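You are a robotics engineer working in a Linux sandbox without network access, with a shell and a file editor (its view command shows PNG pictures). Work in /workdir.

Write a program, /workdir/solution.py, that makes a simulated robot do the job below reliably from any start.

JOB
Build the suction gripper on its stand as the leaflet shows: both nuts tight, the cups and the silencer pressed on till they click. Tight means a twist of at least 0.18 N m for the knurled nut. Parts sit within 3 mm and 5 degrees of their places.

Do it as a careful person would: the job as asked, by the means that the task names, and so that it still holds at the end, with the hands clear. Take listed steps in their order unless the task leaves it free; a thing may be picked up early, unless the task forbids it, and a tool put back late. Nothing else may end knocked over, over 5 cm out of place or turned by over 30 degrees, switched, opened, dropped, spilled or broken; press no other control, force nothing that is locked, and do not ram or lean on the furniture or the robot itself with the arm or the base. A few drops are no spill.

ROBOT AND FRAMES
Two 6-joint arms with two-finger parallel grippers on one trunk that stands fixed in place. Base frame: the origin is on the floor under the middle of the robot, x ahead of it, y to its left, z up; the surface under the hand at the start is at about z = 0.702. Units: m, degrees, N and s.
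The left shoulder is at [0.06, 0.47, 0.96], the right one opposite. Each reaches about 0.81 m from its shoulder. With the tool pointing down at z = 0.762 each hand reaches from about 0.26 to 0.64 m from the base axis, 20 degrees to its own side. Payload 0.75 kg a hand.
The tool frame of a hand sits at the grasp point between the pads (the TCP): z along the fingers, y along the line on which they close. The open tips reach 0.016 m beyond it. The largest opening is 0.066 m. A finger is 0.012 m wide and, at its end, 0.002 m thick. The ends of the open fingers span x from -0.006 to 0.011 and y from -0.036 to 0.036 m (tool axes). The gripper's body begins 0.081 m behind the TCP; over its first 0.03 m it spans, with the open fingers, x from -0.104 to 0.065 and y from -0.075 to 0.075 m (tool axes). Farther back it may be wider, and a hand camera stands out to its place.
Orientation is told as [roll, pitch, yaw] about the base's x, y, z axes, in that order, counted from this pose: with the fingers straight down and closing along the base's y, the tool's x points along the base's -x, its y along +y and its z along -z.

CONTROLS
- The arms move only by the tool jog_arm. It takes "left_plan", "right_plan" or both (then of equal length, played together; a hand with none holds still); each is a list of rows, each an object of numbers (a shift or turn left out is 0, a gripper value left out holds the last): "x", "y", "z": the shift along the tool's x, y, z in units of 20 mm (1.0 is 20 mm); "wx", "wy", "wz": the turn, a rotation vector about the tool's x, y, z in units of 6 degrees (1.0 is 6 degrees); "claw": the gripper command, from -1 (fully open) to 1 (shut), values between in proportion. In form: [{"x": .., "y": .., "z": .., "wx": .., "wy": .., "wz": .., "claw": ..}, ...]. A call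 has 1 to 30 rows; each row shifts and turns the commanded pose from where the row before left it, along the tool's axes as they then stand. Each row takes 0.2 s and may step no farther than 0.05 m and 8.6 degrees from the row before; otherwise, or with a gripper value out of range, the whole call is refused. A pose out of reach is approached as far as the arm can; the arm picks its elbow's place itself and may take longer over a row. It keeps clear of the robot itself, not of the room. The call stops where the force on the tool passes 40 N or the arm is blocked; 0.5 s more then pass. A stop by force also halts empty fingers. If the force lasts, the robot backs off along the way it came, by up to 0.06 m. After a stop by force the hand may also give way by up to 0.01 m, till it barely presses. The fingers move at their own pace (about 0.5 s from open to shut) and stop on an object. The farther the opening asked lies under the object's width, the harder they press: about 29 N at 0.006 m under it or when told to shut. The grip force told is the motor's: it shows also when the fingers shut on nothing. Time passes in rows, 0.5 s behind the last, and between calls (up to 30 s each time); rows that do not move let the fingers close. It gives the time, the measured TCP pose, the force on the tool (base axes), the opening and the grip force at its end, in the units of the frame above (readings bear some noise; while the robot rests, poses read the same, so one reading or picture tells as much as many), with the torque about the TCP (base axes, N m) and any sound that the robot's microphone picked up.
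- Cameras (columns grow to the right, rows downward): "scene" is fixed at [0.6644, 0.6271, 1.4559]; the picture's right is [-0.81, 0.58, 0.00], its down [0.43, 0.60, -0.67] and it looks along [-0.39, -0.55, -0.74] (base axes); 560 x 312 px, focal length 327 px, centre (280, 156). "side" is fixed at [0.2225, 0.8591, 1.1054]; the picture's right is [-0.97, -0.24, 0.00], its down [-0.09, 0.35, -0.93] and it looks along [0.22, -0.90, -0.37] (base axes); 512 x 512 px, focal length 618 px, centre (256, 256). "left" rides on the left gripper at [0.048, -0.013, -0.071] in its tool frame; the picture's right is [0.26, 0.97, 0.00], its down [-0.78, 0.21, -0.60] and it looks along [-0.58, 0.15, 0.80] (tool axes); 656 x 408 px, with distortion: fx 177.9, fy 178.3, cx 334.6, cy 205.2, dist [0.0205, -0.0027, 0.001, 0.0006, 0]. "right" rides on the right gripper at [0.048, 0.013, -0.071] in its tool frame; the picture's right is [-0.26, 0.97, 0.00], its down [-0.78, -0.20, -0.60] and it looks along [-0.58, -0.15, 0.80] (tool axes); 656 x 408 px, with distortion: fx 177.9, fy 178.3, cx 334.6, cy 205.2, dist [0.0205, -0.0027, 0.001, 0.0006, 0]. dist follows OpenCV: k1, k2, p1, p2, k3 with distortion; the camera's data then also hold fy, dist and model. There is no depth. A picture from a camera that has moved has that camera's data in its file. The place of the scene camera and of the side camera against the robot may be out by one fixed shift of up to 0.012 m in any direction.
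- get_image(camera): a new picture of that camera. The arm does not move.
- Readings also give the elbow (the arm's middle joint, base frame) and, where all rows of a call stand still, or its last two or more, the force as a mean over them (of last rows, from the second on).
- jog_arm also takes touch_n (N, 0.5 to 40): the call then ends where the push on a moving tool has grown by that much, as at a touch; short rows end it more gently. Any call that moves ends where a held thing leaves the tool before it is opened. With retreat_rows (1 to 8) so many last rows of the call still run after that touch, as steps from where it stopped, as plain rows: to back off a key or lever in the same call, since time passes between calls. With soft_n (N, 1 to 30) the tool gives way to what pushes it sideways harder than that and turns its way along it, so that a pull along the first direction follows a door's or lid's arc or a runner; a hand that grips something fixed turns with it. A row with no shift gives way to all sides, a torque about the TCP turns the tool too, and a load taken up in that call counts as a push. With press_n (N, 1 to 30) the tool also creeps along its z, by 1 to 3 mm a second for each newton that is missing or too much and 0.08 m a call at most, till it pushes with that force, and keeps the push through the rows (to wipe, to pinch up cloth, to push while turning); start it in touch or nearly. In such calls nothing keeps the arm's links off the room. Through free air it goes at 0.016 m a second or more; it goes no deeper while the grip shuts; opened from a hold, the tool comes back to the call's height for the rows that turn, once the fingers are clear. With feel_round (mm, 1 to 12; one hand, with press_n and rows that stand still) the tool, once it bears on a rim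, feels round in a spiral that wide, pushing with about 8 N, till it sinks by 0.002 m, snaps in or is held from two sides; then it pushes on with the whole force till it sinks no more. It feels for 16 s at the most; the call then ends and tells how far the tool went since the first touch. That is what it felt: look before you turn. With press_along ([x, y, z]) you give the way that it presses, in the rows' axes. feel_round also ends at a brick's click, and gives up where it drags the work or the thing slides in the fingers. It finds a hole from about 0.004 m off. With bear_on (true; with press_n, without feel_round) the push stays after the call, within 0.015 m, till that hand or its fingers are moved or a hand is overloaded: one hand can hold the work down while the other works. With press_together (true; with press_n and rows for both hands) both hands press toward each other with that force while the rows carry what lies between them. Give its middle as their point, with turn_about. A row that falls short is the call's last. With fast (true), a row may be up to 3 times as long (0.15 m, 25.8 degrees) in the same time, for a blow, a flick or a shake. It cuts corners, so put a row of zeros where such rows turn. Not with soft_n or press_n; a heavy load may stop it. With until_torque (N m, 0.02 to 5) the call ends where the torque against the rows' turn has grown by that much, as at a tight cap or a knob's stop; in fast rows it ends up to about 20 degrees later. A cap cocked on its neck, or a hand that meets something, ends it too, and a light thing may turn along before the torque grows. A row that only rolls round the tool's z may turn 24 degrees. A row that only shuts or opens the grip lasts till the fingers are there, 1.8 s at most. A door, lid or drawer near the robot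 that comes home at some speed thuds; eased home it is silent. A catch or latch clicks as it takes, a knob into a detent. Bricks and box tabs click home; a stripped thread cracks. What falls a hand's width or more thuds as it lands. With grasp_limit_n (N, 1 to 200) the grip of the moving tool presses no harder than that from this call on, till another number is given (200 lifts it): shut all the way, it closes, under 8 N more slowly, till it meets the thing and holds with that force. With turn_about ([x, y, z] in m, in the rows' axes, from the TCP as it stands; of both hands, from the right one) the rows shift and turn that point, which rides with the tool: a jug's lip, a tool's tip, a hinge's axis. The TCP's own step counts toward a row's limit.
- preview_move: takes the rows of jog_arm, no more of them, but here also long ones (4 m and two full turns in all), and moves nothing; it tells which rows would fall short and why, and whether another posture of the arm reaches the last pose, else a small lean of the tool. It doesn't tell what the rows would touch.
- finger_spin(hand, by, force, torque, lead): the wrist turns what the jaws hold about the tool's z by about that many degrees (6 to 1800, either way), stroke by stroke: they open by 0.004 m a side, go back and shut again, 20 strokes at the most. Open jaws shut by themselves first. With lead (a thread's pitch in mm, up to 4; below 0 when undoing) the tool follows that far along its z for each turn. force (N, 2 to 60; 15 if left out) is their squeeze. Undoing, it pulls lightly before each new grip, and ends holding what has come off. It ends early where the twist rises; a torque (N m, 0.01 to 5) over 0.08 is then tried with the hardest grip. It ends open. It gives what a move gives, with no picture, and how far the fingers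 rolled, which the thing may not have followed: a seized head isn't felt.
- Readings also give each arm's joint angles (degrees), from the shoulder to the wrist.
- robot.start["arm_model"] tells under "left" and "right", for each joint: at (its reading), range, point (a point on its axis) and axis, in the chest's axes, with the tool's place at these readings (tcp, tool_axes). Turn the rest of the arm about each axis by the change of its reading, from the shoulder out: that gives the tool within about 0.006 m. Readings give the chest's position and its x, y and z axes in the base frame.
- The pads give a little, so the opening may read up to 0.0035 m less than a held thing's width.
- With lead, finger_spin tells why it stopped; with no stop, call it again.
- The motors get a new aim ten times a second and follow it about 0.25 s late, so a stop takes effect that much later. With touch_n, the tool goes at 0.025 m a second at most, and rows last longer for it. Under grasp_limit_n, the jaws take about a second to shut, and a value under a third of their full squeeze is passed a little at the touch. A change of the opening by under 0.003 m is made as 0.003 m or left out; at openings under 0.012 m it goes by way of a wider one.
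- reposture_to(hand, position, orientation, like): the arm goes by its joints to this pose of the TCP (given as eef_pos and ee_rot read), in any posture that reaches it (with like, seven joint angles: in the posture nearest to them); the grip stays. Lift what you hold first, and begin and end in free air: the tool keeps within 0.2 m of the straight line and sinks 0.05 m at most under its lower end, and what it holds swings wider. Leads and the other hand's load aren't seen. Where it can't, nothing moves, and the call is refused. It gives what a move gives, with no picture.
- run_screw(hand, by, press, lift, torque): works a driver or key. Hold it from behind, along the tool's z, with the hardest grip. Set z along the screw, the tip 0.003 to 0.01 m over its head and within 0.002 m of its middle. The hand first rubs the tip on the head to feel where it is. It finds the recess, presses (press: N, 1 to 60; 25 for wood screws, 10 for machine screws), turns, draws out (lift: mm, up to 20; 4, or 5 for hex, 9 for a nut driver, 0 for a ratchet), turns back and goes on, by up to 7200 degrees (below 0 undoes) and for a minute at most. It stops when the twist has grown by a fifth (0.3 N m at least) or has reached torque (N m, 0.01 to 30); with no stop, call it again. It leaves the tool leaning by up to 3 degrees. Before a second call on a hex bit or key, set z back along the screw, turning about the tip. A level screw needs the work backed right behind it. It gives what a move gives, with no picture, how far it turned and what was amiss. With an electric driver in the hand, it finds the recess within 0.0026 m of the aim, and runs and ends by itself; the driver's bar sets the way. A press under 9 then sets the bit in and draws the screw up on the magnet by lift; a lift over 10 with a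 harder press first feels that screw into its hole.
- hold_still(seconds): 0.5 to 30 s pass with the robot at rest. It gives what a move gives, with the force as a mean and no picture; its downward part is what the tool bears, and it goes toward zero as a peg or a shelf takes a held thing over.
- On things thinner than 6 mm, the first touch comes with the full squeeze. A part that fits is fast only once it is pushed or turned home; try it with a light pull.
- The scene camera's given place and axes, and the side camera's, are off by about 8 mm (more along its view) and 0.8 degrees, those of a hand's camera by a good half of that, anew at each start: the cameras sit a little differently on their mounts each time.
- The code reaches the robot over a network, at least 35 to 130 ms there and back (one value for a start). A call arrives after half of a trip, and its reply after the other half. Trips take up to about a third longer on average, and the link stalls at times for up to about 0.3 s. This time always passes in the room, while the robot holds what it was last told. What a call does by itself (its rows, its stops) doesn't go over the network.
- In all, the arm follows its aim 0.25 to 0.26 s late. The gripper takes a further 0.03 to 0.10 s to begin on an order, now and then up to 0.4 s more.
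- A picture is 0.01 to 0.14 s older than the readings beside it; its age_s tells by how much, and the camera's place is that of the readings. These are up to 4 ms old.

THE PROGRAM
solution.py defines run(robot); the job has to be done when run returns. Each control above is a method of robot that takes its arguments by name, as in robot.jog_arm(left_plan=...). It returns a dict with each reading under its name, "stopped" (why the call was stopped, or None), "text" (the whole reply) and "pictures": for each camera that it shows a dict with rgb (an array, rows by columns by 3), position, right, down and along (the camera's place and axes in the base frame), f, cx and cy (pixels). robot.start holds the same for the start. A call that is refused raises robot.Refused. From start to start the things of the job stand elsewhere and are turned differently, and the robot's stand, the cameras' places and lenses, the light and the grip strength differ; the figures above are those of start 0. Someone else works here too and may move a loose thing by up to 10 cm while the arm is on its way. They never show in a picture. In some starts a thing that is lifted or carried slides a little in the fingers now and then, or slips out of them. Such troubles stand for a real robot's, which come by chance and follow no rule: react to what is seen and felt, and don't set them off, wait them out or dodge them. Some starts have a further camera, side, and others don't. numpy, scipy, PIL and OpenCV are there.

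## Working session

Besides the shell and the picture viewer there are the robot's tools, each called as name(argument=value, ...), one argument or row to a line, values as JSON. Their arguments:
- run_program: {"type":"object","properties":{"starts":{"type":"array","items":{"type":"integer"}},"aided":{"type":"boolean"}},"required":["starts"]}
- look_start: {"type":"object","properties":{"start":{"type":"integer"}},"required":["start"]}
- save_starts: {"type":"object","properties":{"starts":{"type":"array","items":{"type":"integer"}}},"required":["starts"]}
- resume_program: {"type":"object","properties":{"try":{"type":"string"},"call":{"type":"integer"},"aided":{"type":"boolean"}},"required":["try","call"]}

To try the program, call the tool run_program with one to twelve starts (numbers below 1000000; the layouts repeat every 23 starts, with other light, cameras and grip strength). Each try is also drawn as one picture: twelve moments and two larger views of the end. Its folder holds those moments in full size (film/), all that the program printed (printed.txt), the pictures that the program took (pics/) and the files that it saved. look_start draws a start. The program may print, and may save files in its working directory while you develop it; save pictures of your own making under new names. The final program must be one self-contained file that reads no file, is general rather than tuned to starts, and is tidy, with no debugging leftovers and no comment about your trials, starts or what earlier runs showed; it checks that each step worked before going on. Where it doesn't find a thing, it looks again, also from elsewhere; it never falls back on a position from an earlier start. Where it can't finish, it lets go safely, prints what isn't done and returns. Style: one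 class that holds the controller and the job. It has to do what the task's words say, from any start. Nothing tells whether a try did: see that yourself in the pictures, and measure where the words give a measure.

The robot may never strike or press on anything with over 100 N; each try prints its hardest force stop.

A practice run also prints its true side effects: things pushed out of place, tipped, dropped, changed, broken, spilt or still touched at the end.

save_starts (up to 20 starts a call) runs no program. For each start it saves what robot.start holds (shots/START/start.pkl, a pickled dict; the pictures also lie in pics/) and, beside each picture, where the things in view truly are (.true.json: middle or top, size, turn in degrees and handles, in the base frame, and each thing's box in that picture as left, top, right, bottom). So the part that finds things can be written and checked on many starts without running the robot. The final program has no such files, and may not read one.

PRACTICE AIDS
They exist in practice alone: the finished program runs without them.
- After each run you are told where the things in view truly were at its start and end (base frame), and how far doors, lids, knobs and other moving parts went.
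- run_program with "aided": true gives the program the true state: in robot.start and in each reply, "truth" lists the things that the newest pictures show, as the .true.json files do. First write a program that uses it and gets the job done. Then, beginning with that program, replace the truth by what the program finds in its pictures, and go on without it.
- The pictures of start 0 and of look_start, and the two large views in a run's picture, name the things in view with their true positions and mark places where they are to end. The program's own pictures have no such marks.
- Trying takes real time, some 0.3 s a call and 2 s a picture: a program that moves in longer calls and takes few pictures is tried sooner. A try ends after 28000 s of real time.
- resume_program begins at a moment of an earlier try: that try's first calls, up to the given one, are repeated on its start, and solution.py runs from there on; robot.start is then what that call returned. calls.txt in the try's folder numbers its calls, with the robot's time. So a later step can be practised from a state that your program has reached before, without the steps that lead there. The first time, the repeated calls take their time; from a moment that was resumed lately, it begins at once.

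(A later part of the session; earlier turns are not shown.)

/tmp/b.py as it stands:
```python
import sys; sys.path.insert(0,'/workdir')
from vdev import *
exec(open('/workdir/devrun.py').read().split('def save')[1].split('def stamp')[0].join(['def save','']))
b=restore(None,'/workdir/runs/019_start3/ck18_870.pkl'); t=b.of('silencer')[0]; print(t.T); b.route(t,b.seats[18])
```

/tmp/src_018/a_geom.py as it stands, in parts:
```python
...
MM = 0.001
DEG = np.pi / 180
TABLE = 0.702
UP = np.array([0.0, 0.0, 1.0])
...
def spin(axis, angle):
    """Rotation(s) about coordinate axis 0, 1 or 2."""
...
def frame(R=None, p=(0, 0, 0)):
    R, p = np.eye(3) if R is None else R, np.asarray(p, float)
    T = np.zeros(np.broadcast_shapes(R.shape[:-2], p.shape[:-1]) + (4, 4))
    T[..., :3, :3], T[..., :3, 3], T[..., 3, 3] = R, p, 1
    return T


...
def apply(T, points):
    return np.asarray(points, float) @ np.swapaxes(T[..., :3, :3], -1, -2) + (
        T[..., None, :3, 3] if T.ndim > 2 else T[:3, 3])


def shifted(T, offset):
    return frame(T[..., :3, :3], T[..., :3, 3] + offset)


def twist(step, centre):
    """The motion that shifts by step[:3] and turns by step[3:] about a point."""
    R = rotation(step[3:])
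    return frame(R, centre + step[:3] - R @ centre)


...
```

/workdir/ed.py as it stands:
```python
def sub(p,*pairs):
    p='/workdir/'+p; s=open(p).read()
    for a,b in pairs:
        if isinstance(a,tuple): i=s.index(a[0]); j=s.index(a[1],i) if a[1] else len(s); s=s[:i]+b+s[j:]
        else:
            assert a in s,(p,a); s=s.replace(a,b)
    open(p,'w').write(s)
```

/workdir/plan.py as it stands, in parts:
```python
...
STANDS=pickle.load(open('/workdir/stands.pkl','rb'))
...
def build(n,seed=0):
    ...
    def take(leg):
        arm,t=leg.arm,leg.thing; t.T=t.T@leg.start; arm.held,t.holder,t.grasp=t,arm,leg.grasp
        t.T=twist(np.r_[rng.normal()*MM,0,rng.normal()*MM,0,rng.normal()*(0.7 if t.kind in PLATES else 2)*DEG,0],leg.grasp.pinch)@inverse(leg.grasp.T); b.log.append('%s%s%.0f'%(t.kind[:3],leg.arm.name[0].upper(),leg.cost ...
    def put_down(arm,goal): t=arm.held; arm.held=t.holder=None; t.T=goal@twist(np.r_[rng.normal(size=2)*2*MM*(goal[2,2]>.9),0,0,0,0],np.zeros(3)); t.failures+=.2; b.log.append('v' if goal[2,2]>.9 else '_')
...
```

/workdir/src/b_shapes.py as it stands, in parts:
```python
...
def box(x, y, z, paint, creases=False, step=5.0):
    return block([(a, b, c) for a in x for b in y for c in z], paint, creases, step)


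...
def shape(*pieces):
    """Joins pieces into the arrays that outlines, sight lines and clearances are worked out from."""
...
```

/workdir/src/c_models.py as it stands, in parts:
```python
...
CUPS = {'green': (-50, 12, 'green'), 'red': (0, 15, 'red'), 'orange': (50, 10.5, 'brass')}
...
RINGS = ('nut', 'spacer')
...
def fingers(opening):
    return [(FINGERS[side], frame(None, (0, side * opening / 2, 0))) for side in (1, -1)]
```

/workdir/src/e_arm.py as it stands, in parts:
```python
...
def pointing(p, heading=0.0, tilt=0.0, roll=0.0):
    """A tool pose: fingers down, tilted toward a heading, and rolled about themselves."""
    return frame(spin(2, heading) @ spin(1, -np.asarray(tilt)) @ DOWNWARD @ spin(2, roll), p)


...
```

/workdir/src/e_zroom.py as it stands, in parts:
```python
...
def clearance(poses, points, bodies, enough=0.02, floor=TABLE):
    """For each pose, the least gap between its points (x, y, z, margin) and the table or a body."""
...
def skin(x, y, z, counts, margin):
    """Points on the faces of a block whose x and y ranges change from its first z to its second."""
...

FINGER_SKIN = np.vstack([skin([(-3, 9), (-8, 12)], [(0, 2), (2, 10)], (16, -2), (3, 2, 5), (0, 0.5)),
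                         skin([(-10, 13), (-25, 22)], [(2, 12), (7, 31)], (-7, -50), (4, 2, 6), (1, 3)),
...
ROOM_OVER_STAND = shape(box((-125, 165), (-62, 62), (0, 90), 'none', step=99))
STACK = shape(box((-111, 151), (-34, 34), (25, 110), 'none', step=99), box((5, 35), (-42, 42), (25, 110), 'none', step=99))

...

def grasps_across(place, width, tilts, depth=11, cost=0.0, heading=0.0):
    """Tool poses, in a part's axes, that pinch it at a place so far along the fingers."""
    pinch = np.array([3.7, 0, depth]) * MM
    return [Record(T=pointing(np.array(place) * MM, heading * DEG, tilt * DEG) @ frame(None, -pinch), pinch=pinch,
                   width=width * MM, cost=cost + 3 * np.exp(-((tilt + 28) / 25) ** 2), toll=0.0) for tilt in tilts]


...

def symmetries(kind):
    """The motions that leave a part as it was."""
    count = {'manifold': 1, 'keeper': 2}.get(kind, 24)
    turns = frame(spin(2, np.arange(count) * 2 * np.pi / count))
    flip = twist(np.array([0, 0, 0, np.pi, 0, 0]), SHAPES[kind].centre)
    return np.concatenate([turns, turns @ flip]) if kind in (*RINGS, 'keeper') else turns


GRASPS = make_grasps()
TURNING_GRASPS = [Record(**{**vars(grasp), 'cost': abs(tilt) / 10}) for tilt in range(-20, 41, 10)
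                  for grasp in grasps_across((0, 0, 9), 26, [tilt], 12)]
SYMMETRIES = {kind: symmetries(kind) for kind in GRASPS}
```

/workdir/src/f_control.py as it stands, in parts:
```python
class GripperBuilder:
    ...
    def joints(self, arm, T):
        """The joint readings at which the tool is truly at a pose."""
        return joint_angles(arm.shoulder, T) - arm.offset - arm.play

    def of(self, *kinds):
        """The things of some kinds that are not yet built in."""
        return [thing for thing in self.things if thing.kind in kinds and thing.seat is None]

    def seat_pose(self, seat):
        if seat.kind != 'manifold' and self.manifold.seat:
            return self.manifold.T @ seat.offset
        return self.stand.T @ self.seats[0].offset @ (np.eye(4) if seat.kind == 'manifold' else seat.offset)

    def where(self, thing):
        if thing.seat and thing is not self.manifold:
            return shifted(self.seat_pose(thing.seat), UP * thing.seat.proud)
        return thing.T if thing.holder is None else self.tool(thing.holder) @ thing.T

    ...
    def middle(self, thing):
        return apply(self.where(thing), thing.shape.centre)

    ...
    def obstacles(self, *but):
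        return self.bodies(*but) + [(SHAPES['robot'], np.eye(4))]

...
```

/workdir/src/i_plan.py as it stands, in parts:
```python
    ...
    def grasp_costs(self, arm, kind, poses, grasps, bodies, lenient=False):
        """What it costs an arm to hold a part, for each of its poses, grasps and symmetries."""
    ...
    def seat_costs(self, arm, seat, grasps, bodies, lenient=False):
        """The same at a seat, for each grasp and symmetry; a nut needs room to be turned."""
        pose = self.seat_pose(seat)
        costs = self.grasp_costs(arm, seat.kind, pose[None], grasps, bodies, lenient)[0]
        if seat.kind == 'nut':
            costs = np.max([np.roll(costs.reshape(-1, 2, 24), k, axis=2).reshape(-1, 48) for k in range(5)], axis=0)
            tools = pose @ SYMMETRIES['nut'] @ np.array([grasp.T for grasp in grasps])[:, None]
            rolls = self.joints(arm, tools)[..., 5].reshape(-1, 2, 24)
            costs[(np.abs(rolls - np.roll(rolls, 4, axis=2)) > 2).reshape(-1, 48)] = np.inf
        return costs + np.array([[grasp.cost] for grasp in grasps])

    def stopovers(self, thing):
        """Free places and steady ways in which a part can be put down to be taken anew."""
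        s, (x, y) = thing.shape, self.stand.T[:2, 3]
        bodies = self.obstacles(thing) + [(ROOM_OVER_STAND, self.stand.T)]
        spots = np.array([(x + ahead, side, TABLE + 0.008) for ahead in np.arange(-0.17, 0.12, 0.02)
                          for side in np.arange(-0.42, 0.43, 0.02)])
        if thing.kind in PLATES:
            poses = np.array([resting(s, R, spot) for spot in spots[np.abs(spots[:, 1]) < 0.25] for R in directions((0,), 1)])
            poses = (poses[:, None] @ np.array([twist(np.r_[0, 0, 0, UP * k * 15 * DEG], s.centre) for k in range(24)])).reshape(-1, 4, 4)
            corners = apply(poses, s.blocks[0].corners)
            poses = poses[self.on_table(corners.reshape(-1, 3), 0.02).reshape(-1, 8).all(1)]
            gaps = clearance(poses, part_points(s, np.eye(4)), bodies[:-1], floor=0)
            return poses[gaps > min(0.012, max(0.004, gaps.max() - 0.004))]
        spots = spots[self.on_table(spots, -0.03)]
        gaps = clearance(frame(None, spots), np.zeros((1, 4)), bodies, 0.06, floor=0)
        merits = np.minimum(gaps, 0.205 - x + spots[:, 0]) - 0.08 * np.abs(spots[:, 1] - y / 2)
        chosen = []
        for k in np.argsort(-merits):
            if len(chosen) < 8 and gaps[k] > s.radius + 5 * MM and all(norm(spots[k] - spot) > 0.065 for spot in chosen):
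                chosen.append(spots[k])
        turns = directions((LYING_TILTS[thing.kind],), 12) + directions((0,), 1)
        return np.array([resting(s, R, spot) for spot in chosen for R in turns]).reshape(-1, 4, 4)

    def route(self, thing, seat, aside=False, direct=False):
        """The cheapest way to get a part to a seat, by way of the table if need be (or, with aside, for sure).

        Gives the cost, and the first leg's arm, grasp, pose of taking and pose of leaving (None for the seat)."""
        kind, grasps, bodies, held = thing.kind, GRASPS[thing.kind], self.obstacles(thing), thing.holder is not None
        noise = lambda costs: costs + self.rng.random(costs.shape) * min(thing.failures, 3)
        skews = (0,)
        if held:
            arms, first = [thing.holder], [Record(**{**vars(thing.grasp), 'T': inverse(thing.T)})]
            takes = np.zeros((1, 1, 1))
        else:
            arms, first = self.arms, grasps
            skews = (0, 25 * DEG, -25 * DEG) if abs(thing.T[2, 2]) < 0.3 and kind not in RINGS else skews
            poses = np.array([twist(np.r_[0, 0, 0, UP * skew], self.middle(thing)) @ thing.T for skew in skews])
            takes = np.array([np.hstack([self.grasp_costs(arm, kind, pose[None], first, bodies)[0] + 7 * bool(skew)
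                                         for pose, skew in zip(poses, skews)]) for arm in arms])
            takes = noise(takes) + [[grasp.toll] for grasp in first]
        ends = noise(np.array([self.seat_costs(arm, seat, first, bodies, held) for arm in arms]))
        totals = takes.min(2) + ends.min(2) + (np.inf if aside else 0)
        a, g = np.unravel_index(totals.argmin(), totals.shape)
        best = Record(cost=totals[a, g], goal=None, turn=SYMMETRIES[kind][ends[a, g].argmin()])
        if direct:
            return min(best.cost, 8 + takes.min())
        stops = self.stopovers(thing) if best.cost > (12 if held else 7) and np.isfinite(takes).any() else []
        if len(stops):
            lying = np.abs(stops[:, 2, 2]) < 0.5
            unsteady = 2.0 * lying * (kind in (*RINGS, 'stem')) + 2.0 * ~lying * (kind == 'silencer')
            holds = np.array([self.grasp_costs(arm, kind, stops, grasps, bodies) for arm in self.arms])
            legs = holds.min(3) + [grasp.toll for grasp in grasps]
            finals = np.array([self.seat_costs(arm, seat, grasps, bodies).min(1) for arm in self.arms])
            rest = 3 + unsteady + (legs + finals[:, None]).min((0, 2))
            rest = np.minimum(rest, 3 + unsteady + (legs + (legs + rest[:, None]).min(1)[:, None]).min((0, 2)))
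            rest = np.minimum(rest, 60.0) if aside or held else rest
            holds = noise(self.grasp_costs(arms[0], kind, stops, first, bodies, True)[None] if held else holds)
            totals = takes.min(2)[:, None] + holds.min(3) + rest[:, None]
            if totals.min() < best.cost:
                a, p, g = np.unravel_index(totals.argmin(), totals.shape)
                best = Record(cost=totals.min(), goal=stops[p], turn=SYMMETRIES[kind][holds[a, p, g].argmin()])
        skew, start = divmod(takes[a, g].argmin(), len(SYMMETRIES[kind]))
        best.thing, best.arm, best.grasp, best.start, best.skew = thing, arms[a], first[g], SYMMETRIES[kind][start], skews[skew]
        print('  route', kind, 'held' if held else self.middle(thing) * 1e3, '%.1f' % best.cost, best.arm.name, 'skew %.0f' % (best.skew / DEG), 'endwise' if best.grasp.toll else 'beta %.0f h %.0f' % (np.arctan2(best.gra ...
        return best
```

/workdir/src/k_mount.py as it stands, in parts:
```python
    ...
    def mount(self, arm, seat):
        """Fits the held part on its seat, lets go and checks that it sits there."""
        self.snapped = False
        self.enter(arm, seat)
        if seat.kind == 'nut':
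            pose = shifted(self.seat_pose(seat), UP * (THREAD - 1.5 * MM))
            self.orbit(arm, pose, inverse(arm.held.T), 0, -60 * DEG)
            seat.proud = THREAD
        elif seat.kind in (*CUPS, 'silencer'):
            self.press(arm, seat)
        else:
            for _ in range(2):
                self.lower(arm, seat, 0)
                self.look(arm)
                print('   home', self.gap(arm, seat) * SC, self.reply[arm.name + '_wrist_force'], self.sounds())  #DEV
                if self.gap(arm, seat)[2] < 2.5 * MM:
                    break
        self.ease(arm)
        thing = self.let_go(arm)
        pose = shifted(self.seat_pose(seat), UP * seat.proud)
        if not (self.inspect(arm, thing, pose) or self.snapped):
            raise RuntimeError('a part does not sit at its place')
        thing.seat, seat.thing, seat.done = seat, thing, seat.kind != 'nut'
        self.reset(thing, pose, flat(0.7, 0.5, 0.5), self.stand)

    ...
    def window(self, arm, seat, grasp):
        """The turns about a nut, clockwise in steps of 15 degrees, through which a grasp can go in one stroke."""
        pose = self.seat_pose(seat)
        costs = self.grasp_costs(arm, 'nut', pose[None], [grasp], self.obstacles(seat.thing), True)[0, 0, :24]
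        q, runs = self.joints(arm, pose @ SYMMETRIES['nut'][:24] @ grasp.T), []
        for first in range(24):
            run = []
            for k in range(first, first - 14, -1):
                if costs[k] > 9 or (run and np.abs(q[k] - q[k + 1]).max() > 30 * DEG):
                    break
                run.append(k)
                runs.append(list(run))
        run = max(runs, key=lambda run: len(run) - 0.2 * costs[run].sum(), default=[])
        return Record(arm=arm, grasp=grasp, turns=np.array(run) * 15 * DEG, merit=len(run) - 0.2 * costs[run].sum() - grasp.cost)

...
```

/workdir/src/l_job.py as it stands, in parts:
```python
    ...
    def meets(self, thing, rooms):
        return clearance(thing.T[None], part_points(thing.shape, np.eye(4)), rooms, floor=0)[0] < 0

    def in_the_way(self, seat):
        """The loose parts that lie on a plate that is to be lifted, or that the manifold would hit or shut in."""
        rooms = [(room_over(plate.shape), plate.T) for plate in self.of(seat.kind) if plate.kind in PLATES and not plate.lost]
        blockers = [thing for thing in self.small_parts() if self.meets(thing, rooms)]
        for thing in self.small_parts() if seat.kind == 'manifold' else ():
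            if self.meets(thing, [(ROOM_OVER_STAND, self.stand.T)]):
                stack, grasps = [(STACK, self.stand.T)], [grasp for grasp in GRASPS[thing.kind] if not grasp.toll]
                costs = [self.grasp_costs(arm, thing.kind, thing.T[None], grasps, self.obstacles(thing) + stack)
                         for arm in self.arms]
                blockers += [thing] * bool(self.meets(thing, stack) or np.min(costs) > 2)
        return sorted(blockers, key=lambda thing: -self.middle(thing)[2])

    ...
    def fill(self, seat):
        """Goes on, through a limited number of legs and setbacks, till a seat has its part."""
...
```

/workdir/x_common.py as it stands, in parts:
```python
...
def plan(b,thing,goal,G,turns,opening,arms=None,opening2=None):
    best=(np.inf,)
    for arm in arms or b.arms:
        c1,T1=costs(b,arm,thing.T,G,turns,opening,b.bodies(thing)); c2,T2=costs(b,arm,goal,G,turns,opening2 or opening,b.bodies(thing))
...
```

```bash
cd /workdir; cat > why.py <<'E'
from plan import *
def why(b,t,seat):
    G=GRASPS[t.kind]; beta=lambda g: 'e' if g.toll else '%d'%round(np.arctan2(g.T[0,2],-g.T[2,2])/DEG)
    print(t.kind,b.middle(t)*1e3,'axis',t.T[:3,2],'x',t.T[:3,0],'seat',b.seat_pose(seat)[:3,3]*1e3)
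    for arm in b.arms:
        for name,bodies in(('all',b.obstacles(t)),('none',[])):
            c=b.grasp_costs(arm,t.kind,t.T[None],G,bodies)[0].min(1); e=b.seat_costs(arm,seat,G,bodies).min(1)
            print(' ',arm.name,name,'take',' '.join('%s:%.0f'%(beta(g),x) for g,x in zip(G,c) if x<99),'| seat',' '.join('%s:%.0f'%(beta(g),x) for g,x in zip(G,e) if x<99))
    print('  stops',len(b.stopovers(t)))
if __name__=='__main__':
  for n in map(int,sys.argv[1:]):
    b=build(n%23,n//23); import plan; plan.MOST_TRIES=6; b.fill.__func__.__globals__['MOST_TRIES']=6
    with contextlib.redirect_stdout(io.StringIO()):
        try:
            for k,seat in enumerate(b.seats): b.fill(seat)
        except RuntimeError as e: pass
    print(n,STANDS[n%23],k,' '.join(b.log[-8:]))
    for t in b.of(seat.kind): why(b,t,seat)
E
python3 why.py 6 7 1 22 > /tmp/w1 & python3 why.py 8 16 17 21 >/tmp/w2; wait; cat /tmp/w1 /tmp/w2 | cut -c1-330; cat >> /tmp/b.py <<'E'
from why import why
why(b,t,b.seats[18])
E
python3 /tmp/b.py
```

```text
6 (0.555, np.float64(0.02)) 0 redR8 v ! ! ! ! !
manifold [503. 189. 729.] axis [0. 0. 1.] x [0.99 0.12 0.  ] seat [555.  20. 732.]
  left all take -15:3 -10:2 -5:1 0:1 5:1 10:1 15:1 20:1 25:1 30:1 35:2 40:2 45:2 50:2 40:2 35:2 30:2 25:1 20:1 15:1 10:1 5:1 0:1 -5:1 -10:1 -15:2 -20:8 | seat 
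  left none take -15:3 -10:2 -5:1 0:1 5:1 10:1 15:1 20:1 25:1 30:1 35:2 40:2 45:2 50:2 40:2 35:2 30:2 25:1 20:1 15:1 10:1 5:1 0:1 -5:1 -10:1 -15:2 -20:8 | seat 
  right all take  | seat 
  right none take  | seat 
  stops 176
7 (0.555, -0.03) 11 v nutL4(29)w90/30 ! ! ! ! ! !
nut [ 630.74 -169.29  714.8 ] axis [ 0.73 -0.68  0.  ] x [ 0. -0. -1.] seat [ 555. -120.  776.]
  left all take  | seat 
  left none take  | seat 
  right all take  | seat -30:6 -20:6 -10:10 10:2 20:2 30:2 40:15
  right none take -60:12 60:18 -75:8 75:8 e:2 e:2 | seat -30:5 -20:5 -10:10 10:2 20:1 30:1 40:13
  stops 104
1 (0.505, np.float64(0.07)) 9 v spaR3(21) ! ! ! ! ! !
keeper [ 490. -172.  720.] axis [0. 0. 1.] x [1. 0. 0.] seat [505.  70. 768.]
  left all take  | seat -45:5 -40:5 -35:5 -30:5 -25:5 -20:5 -15:5 -10:4 -5:4 0:11 5:4 10:3 15:2 20:2 25:3 30:3 35:3 40:3 45:3
  left none take  | seat -45:3 -40:4 -35:4 -30:4 -25:4 -20:4 -15:3 -10:3 -5:3 0:10 5:3 10:1 15:1 20:1 25:1 30:1 35:1 40:1 45:1 50:2 55:2
  right all take  | seat 
  right none take -45:3 -40:1 -35:1 -30:1 -25:1 -20:1 -15:1 -10:1 -5:1 0:1 5:1 10:1 15:1 20:1 25:1 30:1 35:1 40:1 45:2 50:2 55:4 | seat 
  stops 107
22 (0.555, -0.13) 10 spaR3(17) keeR5(16) ! ! ! ! ! !
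nut [ 520.51 -431.47  714.8 ] axis [0.38 0.92 0.  ] x [ 0.  0. -1.] seat [555. -40. 776.]
  left all take  | seat 
  left none take  | seat 
  right all take -60:1 -50:3 60:2 -90:1 -75:1 -45:7 75:1 90:1 e:1 e:1 | seat 
  right none take -60:1 -50:1 -40:2 50:1 60:1 -90:1 -75:1 -45:2 75:1 90:1 e:1 e:1 | seat 30:1 40:3
  stops 104
nut [ 385.6  -115.85  714.8 ] axis [0.94 0.33 0.  ] x [ 0.  0. -1.] seat [555. -40. 776.]
  left all take e:4 e:4 | seat 
  left none take e:4 e:4 | seat 
  right all take -60:2 -90:1 -75:1 75:1 90:1 e:1 e:1 | seat 
  right none take -60:2 -50:2 50:2 60:2 -90:1 -75:1 -45:3 75:1 90:1 e:1 e:1 | seat 30:1 40:3
  stops 104
8 (0.505, np.float64(-0.03)) 9 v spaR3(7) ! ! ! ! ! !
keeper [ 490. -225.  720.] axis [0. 0. 1.] x [ 0.99 -0.1   0.  ] seat [505. -30. 768.]
  left all take  | seat -45:6 -40:7 -35:8 -30:29 35:7 40:5 45:4
  left none take  | seat -45:5 -40:5 -35:7 -30:27 35:6 40:3 45:3 50:3 55:4
  right all take  | seat -45:5 -40:5 -35:6 -30:6 -25:5 -20:6 -15:6 15:5 20:3 25:3 30:3 35:3 40:3 45:3
  right none take -45:3 -40:1 -35:1 -30:1 -25:1 -20:1 -15:1 -10:1 -5:1 0:1 5:1 10:1 15:1 20:1 25:1 30:1 35:1 40:1 45:2 50:2 55:4 | seat -45:4 -40:4 -35:4 -30:4 -25:4 -20:4 -15:4 15:3 20:2 25:1 30:1 35:1 40:1 45:2 50:2 55:3
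  stops 512
16 (0.505, np.float64(0.02)) 17 greR4(44) redR2(30) ! ! ! ! ! !
orange [585. -57. 718.] axis [ 0. -0. -1.] x [-0.91  0.4  -0.  ] seat [488.  -30.  799.3]
  left all take  | seat -60:4 -50:4 -40:4 -30:5 -20:7 20:8 30:1 40:2 50:2 60:3 -55:4 -45:4 45:2 55:3
  left none take  | seat -60:4 -50:3 -40:4 -30:4 -20:6 20:8 30:1 40:1 50:2 60:3 -55:3 -45:3 45:1 55:2
  right all take  | seat -60:4 -50:3 -40:4 -30:4 -20:4 -10:3 10:3 20:1 30:1 40:1 50:2 60:3 -55:3 -45:4 45:2 55:3
  right none take -150:3 -140:2 -130:4 140:2 150:3 -135:3 135:5 | seat -60:4 -50:3 -40:4 -30:4 -20:3 -10:3 10:2 20:1 30:1 40:1 50:2 60:3 -55:3 -45:3 45:1 55:2
  stops 104
17 (0.555, np.float64(0.12)) 9 spaL2(11) spaL10(62) ! ! ! ! ! !
keeper [ 508. -127.  720.] axis [0. 0. 1.] x [1. 0. 0.] seat [555. 120. 768.]
  left all take  | seat -45:5 -40:5 -35:6 -30:6 -25:5 -20:5 -15:5 -10:5 -5:8 10:4 15:3 20:3 25:3 30:3 35:3 40:3 45:3
  left none take  | seat -45:4 -40:4 -35:4 -30:4 -25:4 -20:4 -15:3 -10:3 -5:6 10:2 15:1 20:1 25:1 30:1 35:1 40:1 45:2 50:2 55:3
  right all take -45:3 -40:1 -35:1 -30:1 -25:1 -20:1 -15:1 -10:1 -5:1 0:1 5:1 10:1 15:1 20:1 25:1 30:1 35:1 40:1 45:2 50:2 55:4 | seat 
  right none take -45:3 -40:1 -35:1 -30:1 -25:1 -20:1 -15:1 -10:1 -5:1 0:1 5:1 10:1 15:1 20:1 25:1 30:1 35:1 40:1 45:2 50:2 55:4 | seat 
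  stops 193
21 (0.405, 0.02) 15 redR3(44) oraR4(45) ! ! ! ! ! !
green [210.   1. 713.] axis [ 0.19 -0.98  0.05] x [ 0.01 -0.05 -1.  ] seat [388.   70.  799.3]
  left all take  | seat -60:7 -50:4 -40:4 -30:4 -20:3 -10:2 0:1 10:1 20:1 30:1 40:1 50:2 60:5 -55:5 -45:4 45:1 55:3
  left none take -100:4 -90:2 -80:3 -70:5 70:2 80:1 90:1 100:1 110:11 e:1 e:1 | seat -60:3 -50:3 -40:3 -30:4 -20:3 -10:2 0:1 10:1 20:1 30:1 40:1 50:2 60:3 -55:3 -45:3 45:1 55:2
  right all take  | seat -50:10 -40:4 -30:4 -20:4 20:1 30:1 40:1 50:2 -55:8 -45:6 45:2 55:6
  right none take -110:4 -100:1 -90:1 -80:1 -70:1 -60:2 -50:2 -40:6 50:2 60:2 70:1 80:1 90:1 100:1 110:3 -55:2 -45:2 45:2 55:2 e:1 e:1 | seat -60:4 -50:3 -40:4 -30:4 -20:4 20:1 30:1 40:1 50:2 60:3 -55:3 -45:3 45:1 55:2
  stops 104
[[-0.62 -0.67  0.41  0.68]
 [ 0.3   0.28  0.91  0.29]
 [-0.73  0.69  0.02  0.71]
 [ 0.    0.    0.    1.  ]]
  route silencer [684.64 312.97 708.3 ] inf left skew 0 beta -180 h 30 seat
silencer [684.64 312.97 708.3 ] axis [0.41 0.91 0.02] x [-0.62  0.3  -0.73] seat [ 501.39 -109.75  739.86]
  left all take  | seat 
  left none take  | seat -60:19 50:13 60:17 -55:21 -45:9 45:15
  right all take  | seat -60:4 -50:3 -40:4 -30:4 -20:3 -10:2 0:2 10:1 20:1 30:1 40:1 50:2 60:3 -55:3 -45:3 45:2 55:2
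  right none take  | seat -60:4 -50:3 -40:4 -30:4 -20:3 -10:2 0:2 10:1 20:1 30:1 40:1 50:2 60:3 -55:3 -45:3 45:1 55:2
  stops 104
```

```bash
cd /workdir; python3 - <<'E'
from ed import sub
sub('src/e_zroom.py',
 ("skin([(-3, 9), (-8, 12)]","skin([(-1.5, 9), (-8, 12)]"),
 ("(25, 110), 'none', step=99), box((5, 35), (-42, 42), (25, 110), 'none', step=99))","(25, 60), 'none', step=99), box((-105, 136), (-32, 32), (60, 90), 'none', step=99),\n              box((-63, 63), (-33, 33), (90, 130), 'none', step=99))"),
 (("def grasps_across","def symmetries"),'''def grasps_across(place, width, tilts, depth=11, cost=0.0, heading=0.0, lean=0.0):
    """Tool poses, in a part's axes, that pinch it at a place so far along the fingers.

    A grasp has a toll for taking the part, and a cost for fitting it, most where the camera sees the part end on."""
    pinch = np.array([3.7, 0, depth]) * MM
    return [Record(T=pointing(np.array(place) * MM, heading * DEG, tilt * DEG) @ frame(spin(0, lean * DEG)) @ frame(None, -pinch),
                   pinch=pinch, width=width * MM, toll=abs(lean) * 0.7, cost=cost + 3 * np.exp(-((tilt + 28) / 25) ** 2))
            for tilt in tilts]


def grasps_endwise(length):
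    """Tool poses that pinch a round part by its ends, to get it out of a tight place."""
    pinch = np.array([3.7, 0, 13]) * MM
    return [Record(T=frame(spin(0, side * np.pi / 2), UP * length * MM / 2) @ frame(None, -pinch), pinch=pinch,
                   width=length * MM, toll=4.0, cost=np.inf) for side in (1, -1)]


def make_grasps():
    steep, around = range(-45, 56, 5), [*range(-180, 180, 10), -135, -55, -45, 45, 55, 135]
    level = [*range(-60, 70, 10), -90, -75, -45, 45, 75, 90]
    grasps = {
        'manifold': [], 'keeper': grasps_across((0, 0, 4), 56, steep, 8) + grasps_across((0, 0, 5), 56, steep[3:-4], 14.5, 1),
        'stem': grasps_across((0, 0, 26), 18, around) + grasps_across((0, 0, 48), 12, level, 9, 0.5),
        'spacer': grasps_across((0, 0, 9), 18, level, 12) + grasps_endwise(14),
        'nut': grasps_across((0, 0, 8), 26, level, 12) + grasps_endwise(14),
        'silencer': grasps_across((0, 0, 30), 16, around, 13) + grasps_endwise(47),
        **{kind: grasps_across((0, 0, 17), 2 * lip, around) + grasps_endwise(32) for kind, (_, lip, _) in CUPS.items()}}
    for heading, side in ((0, 1), (180, -1)):
        grasps['manifold'] += grasps_across((20, 0, 13), 56, steep, 9, 0, heading)
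        for lean in (5, -5):
            grasps['manifold'] += grasps_across((20 - 12 * side, 0, 15), 56, (35, 40, 45, 50), 10, 0, heading, lean)
    for lean in (5, -5):
        grasps['keeper'] += grasps_across((0, 0, 4), 56, (10, 20, 30, 40), 8, 0, 0, lean)
    return grasps


'''),
 ("'cost': abs(tilt) / 10}) for tilt in range(-20, 41, 10)","'cost': abs(tilt) / 10}) for tilt in (*range(-30, 51, 10), 45)"))
sub('src/i_plan.py',
 (("            costs = np.max([np.roll","        return costs + np.array"),"""            q = self.joints(arm, pose @ SYMMETRIES['nut'] @ np.array([grasp.T for grasp in grasps])[:, None]).reshape(-1, 2, 24, 6)
            costs = np.where(np.abs(q - np.roll(q, 1, axis=2)).max(3) < JERK, costs.reshape(-1, 2, 24), np.inf)
            costs = np.max([np.roll(costs, k, axis=2) for k in range(4)], axis=0).reshape(-1, 48)
"""),
 ("    def stopovers(",'''    def take_costs(self, arm, thing, bodies):
        """The same for a loose part; one that lies may also be taken askew, since it turns as the fingers shut."""
        pose = shifted(thing.T, UP * max(TABLE - apply(thing.T, thing.shape.points)[:, 2].min(), 0))
        skews = SKEWS if abs(pose[2, 2]) < 0.3 and thing.kind not in RINGS else SKEWS[:1]
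        poses = np.array([twist(np.r_[0, 0, 0, UP * skew], self.middle(thing)) @ pose for skew in skews])
        costs = self.grasp_costs(arm, thing.kind, poses, GRASPS[thing.kind], bodies)
        return np.hstack([cost + 7 * bool(skew) for cost, skew in zip(costs, skews)]) + [[grasp.toll] for grasp in GRASPS[thing.kind]]

    def stopovers('''),
 (("            skews = (0, 25","        ends = noise"),"""            takes = noise(np.array([self.take_costs(arm, thing, bodies) for arm in arms]))
"""),
 ("        skews = (0,)\n",""),("skews[skew]\n","SKEWS[skew]\n"),
 ("""            holds = np.array([self.grasp_costs(arm, kind, stops, grasps, bodies) for arm in self.arms])
""","""            later = bodies + [(STACK, self.stand.T)] * aside
            holds = np.array([self.grasp_costs(arm, kind, stops, grasps, later) for arm in self.arms])
"""))
sub('src/c_models.py',("RINGS = ","SKEWS, JERK = (0, 25 * DEG, -25 * DEG), 45 * DEG\nRINGS = "))
sub('src/k_mount.py',("0, -60 * DEG)","0, -45 * DEG)"),("max() > 30 * DEG)","max() > JERK)"))
sub('src/l_job.py',
 (("            if self.meets(thing, [(ROOM_OVER","        return sorted(blockers"),"""            stack = [(STACK, self.stand.T)]
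            if clearance(thing.T[None], np.zeros((1, 4)), stack, 0.2, floor=0)[0] < 0.2:
                now, later = (min(self.take_costs(arm, thing, self.obstacles(thing) + more).min() for arm in self.arms)
                              for more in ([], stack))
                blockers += [thing] * bool(self.meets(thing, stack) or later > now + 3)
"""))
sub('why.py',("'e' if g.toll","'e' if np.isinf(g.cost)"),("c=b.grasp_costs(arm,t.kind,t.T[None],G,bodies)[0].min(1)","c=b.take_costs(arm,t,bodies).min(1)"))
sub('plan.py',("'e'*bool(leg.grasp.toll)","'e'*bool(leg.grasp.toll==4)+'l'*bool(leg.grasp.toll==3.5)"))
sub('src/i_plan.py',("'endwise' if best.grasp.toll else","'endwise' if best.grasp.toll == 4 else 'toll %.1f' % best.grasp.toll,"))
E
python3 /tmp/b.py | cut -c1-200; (python3 plan.py 6 7 1 22 0 2 3 4 5 9 10 11 > /tmp/p1 &  python3 plan.py 8 16 17 21 12 13 14 15 18 19 20 > /tmp/p2; wait); cat /tmp/p1 /tmp/p2 | sed 's/np.float64//'
```

```text
[[-0.62 -0.67  0.41  0.68]
 [ 0.3   0.28  0.91  0.29]
 [-0.73  0.69  0.02  0.71]
 [ 0.    0.    0.    1.  ]]
  route silencer [684.64 312.97 708.3 ] 14.5 left skew 0 endwise beta 180 h 24 (array([371.11, 103.5 , 710.89]), array([-0.  , -1.  , -0.02]))
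silencer [684.64 312.97 708.3 ] axis [0.41 0.91 0.02] x [-0.62  0.3  -0.73] seat [ 501.39 -109.75  739.86]
  left all take -110:12 -100:13 -80:15 -70:15 70:15 80:14 100:15 110:12 e:6 e:6 | seat 
  left none take -110:12 -100:13 -80:15 -70:15 70:15 80:14 100:15 110:12 e:6 e:6 | seat -60:13 50:14 60:12 -55:13 -45:7 45:9 55:15
  right all take  | seat -60:4 -50:3 -40:4 -30:4 -20:3 -10:2 0:2 10:1 20:1 30:1 40:1 50:2 60:3 -55:3 -45:3 45:1 55:2
  right none take  | seat -60:4 -50:3 -40:4 -30:4 -20:3 -10:2 0:2 10:1 20:1 30:1 40:1 50:2 60:3 -55:3 -45:3 45:1 55:2
  stops 104
6 (0.555, (0.02)) FAIL 9 keeper too many tries (no grasp was found) cpu 97 redR8 v manL12l(45) steL2(28) steL3(37) steL5(47) steL2(17) steL2(33) steL3(42) spaL3(19) spaL9 v spaR3(18) ! ! ! ! ! ! ! ! ! ! ! ! ! ! ! ! ! !
7 (0.555, -0.03) FAIL 17 orange too many tries (no grasp was found) cpu 14 nutR22e _ manL12 v manR7l(36) steL3(41) steL5(48) steL7 v steR3(26) steL2(30) steL3(37) steL6 v steR2(19) spaL3(20) spaL9 v spaR3(20) keeR9(41) nutR12 v nutL5(26)w90/30 nutR3(23)w135/20 greR4(48) redR2(30) oraR10 _ oraR4(44) greR8 _ greR4(44) redR2(25) ! ! ! ! ! ! ! ! ! ! ! ! ! ! ! ! ! !
1 (0.505, (0.07)) ok cpu 14 redR8 v greR15e _ oraR17e _ manL3(20) steL2(19) steL2(19) steL2(30) steL2(19) steL2(19) steL2(18) spaL2(11) spaL8 v spaR3(18) keeR10 v redL6 v keeL5(20) nutR11 v nutL3(8)w195/0 nutR4(18)w90/20 greL4(50) redL2(18) oraR4(40) greR8(49) redR3(46) oraR9 _ oraR4(45) silL9 _ silR4(50)
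22 (0.555, -0.13) ok cpu 15 redR6 v manR10 v manR3(9) steL7 v steR3(30) steL6 v steR2(28) steL6 v steR2(30) steL6(49) steL6 v steR2(17) steL6 v steR2(31) spaL6(44) spaL9 v spaR3(17) keeR4(16) nutR24 _ nutR25 _ nutR18 v nutR19 v nutR10(20)w-15/0 nutR4(17)w195/0 greR3(49) redR1(20) oraR4(50) greR5(61) redR2(20) oraR9 _ oraR4(46) silL10 _ silR4(53)
0 (0.455, 0.07) ok cpu 10 oraR10 _ manL3(10) steL2(21) steL2(20) steL2(23) steL2(18) steL2(21) steL2(18) spaL2(6) spaL8 v spaR3(18) keeR5(41) nutR11 v nutL3(13)w195/0 nutR3(9)w135/10 greR3(44) redR2(28) oraR4(47) greR9 _ greL4(49) redR2(29) oraR10 _ oraR4(52) silL9 _ silR4(53)
2 (0.505, -0.03) FAIL 15 green too many tries (there is no place for the part as it is held) cpu 17 manL8 v manR3(30) steL2(28) steL3(37) steL6(53) steL2(20) steL3(31) steL4(43) spaL3(21) spaL8 v spaR3(9) keeR5(26) nutR9 v nutL3(17)w150/20 nutR7(50)w195/0 greR4(48) redR2(32) oraR4(53) greR11 !
3 (0.505, 0.02) ok cpu 10 oraR10 _ manL5(40) steL2(16) steL2(32) steL3(40) steL2(21) steL2(19) steL3(28) spaL2(8) spaL8 v spaR4(30) keeR6(40) nutR10 v nutL3(8)w195/0 nutR3(10)w150/10 greR8 _ greR4(45) redR2(30) oraR4(45) greR12 _ greL4(41) redR2(28) oraR4(49) silL9 _ silR4(52)
4 (0.455, 0.07) ok cpu 10 oraL8 v manL3(10) steL2(18) steL2(23) steL2(18) steL2(17) steL2(19) steL2(17) spaL2(9) spaL7 v spaR3(24) keeR5(40) nutR8 v nutL3(7)w195/0 nutR3(12)w135/10 greR4(54) redR2(32) oraL2(21) greR10 _ greR4(47) redR2(33) oraR11 _ oraR4(51) silR6(48)
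5 (0.555, (-0.03)) ok cpu 13 oraR10 v oraR11 _ manL12 v manR7l(36) steL3(30) steL5(47) steL7 v steR3(36) steL2(33) steL4(36) steL7 v steR2(19) spaL3(31) spaL9 v spaR3(17) keeR10l(40) nutR10 v nutL4(21)w90/30 nutR3(23)w135/20 greR4(55) redR2(31) oraR2(26) greR6(59) redR2(31) oraR4(45) silL10 _ silR4(45)
9 (0.405, 0.07) ok cpu 8 greR9 _ manL2(10) steL2(19) steL2(18) steL2(21) steL2(22) steL2(20) steL3(30) spaL2(12) spaL3(6) keeR6(24) nutR13 _ nutL7(48)w195/0 nutR3(10)w195/0 greR4(46) redR2(28) oraR2(22) greR3(44) redR2(28) oraR4(51) silL9 _ silR5(53)
10 (0.455, (-0.08)) ok cpu 14 redR5 v oraR8 _ oraR10 _ manL7 v manR2(15) steL2(30) steL4(40) steL6 v steR2(21) steL2(20) steL3(31) steL6(52) spaL3(17) spaL7 v spaR3(18) keeR3(10) nutR4(21)w135/20 nutR3(9)w195/0 greR4(49) redR1(21) oraR4(44) greR8 _ greR3(44) redR3(10) oraR4(44) silL9 _ silR5(46)
11 (0.455, (-0.08)) ok cpu 11 manL7 v manR2(15) steL2(32) steL4(42) steL6 v steR2(18) steL2(22) steL3(29) steL6(45) spaL3(19) spaL7 v spaR3(19) keeR3(5) nutR4(21)w135/20 nutR3(10)w195/0 greR3(52) redR1(21) oraR4(62) greR9 _ greR3(46) redR1(18) oraR9 _ oraR4(49) silL9 _ silR5(50)
8 (0.505, (-0.03)) FAIL 15 green too many tries (no grasp was found) cpu 9 manL8 v manR3(24) steL2(28) steL3(41) steL6(52) steL2(15) steL3(29) steL4(37) spaL3(18) spaL8 v spaR3(17) keeR8(21) nutR11 v nutL3(20)w150/20 nutR3(9)w195/0 greR5(54) redR2(20) oraR4(45) ! ! ! ! ! ! ! ! ! ! ! ! ! ! ! ! ! !
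16 (0.505, (0.02)) FAIL 17 orange too many tries (no grasp was found) cpu 9 greR20se _ manL4(40) steL2(19) steL2(28) steL3(39) steL2(17) steL2(22) steL3(29) spaL2(8) spaL8 v spaR3(19) keeR5(40) nutR11 v nutL3(8)w195/0 nutR3(8)w150/10 greR4(46) redR2(28) oraR9 _ oraR4(46) greR8 _ greR4(44) redR2(30) ! ! ! ! ! ! ! ! ! ! ! ! ! ! ! ! ! !
17 (0.555, (0.12)) ok cpu 8 silL9 _ manL8 v manL4(25) steL2(20) steL2(21) steL2(29) steL2(22) steL2(19) steL2(21) spaL2(11) spaL10(60) keeR13 v keeL9(35) nutR12 _ nutL5(49)w195/0 nutR8(44)w-15/0 greR9 _ greL4(46) redL3(39) oraR6(53) greL8 _ greL3(44) redL3(40) oraR4(47) silL10 _ silR5(51)
21 (0.405, 0.02) FAIL 15 green too many tries (no grasp was found) cpu 11 redR7 _ manL3(10) steL2(19) steL2(17) steL2(19) steL2(18) steL2(19) steL2(20) spaL2(12) spaL7 v spaR3(10) keeR3(19) nutR8 v nutL3(12)w195/0 nutR7(30)w195/0 greR13 _ greR4(51) redR3(45) oraR4(42) ! ! ! ! ! ! ! ! ! ! ! ! ! ! ! ! ! !
12 (0.455, 0.02) ok cpu 9 oraR23se _ manL5(15) steL2(21) steL2(19) steL2(31) steL2(20) steL2(19) steL2(19) spaL2(12) spaL7 v spaR3(9) keeR4(24) nutR10 v nutL3(8)w195/0 nutR3(11)w195/0 greR4(51) redR4(23) oraR3(48) greR3(47) redR9 _ redR3(43) oraR4(43) silL9 _ silR5(54)
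13 (0.455, -0.03) ok cpu 9 nutR9 v manL5(36) steL2(19) steL2(25) steL4(42) steL2(17) steL2(19) steL3(34) spaL2(8) spaL7 v spaR2(12) keeR3(11) nutR8 v nutL3(13)w195/0 nutR3(11)w195/0 greR8 _ greR4(46) redR2(21) oraR3(46) greR9 _ greR4(46) redR2(30) oraR5(54) silL10 v silR2(21)
14 (0.505, -0.18) ok cpu 8 redR5 v manL10 v manR3(20) steR3(43) steR5(43) steR7(47) steL6 v steR2(18) steL6 v steR2(10) steL6 v steR2(18) spaL6(47) spaL8 v spaR2(10) keeR3(5) nutR3(9)w195/10 nutR6(60)w195/0 greR4(49) redR1(20) oraR3(49) greR4(59) redR1(12) oraR6(58) silL9 _ silR4(51)
15 (0.455, 0.07) ok cpu 9 manL2(16) steL2(17) steL2(14) steL2(18) steL2(23) steL2(23) steL2(17) spaL2(8) spaL7 v spaR3(22) keeR5(40) nutR12 _ nutL6(52)w195/0 nutR3(9)w135/10 greR4(45) redL2(31) oraR9 _ oraR4(50) greR8 _ greR4(41) redR2(30) oraR9 _ oraR4(42) silL10 _ silR4(49)
18 (0.455, -0.08) ok cpu 11 greR9 _ manL7 v manR2(15) steL2(29) steL4(38) steL6 v steR2(23) steL2(20) steL3(30) steL6(50) spaL3(18) spaL7 v spaR3(20) keeR3(6) nutR4(18)w135/20 nutR5(50)w195/0 greR4(49) redR1(19) oraR8(61) greR8 _ greR3(50) redR3(8) oraR13e _ oraR4(44) silL9 _ silR5(52)
19 (0.455, (0.07)) ok cpu 12 greR9 _ greR9 _ manL3(11) steL2(21) steL2(18) steL2(23) steL2(21) steL2(19) steL2(18) spaL2(11) spaL7 v spaR3(19) keeR5(40) nutR12 _ nutL5(51)w195/0 nutR3(9)w135/10 greR4(44) redL1(18) oraL9 _ oraL4(46) greR4(43) redR2(31) oraR9 _ oraR4(51) silL9 _ silR4(47)
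20 (0.505, (0.02)) ok cpu 7 manL6(31) steL2(18) steL2(32) steL3(38) steL2(16) steL2(22) steL3(33) spaL2(7) spaL8 v spaR3(21) keeR5(40) nutR9 v nutL3(17)w195/0 nutR3(12)w150/10 greR4(50) redR2(29) oraR4(55) greL5(58) redR10 _ redL3(48) oraR5(62) silL10 _ silR5(49)
```

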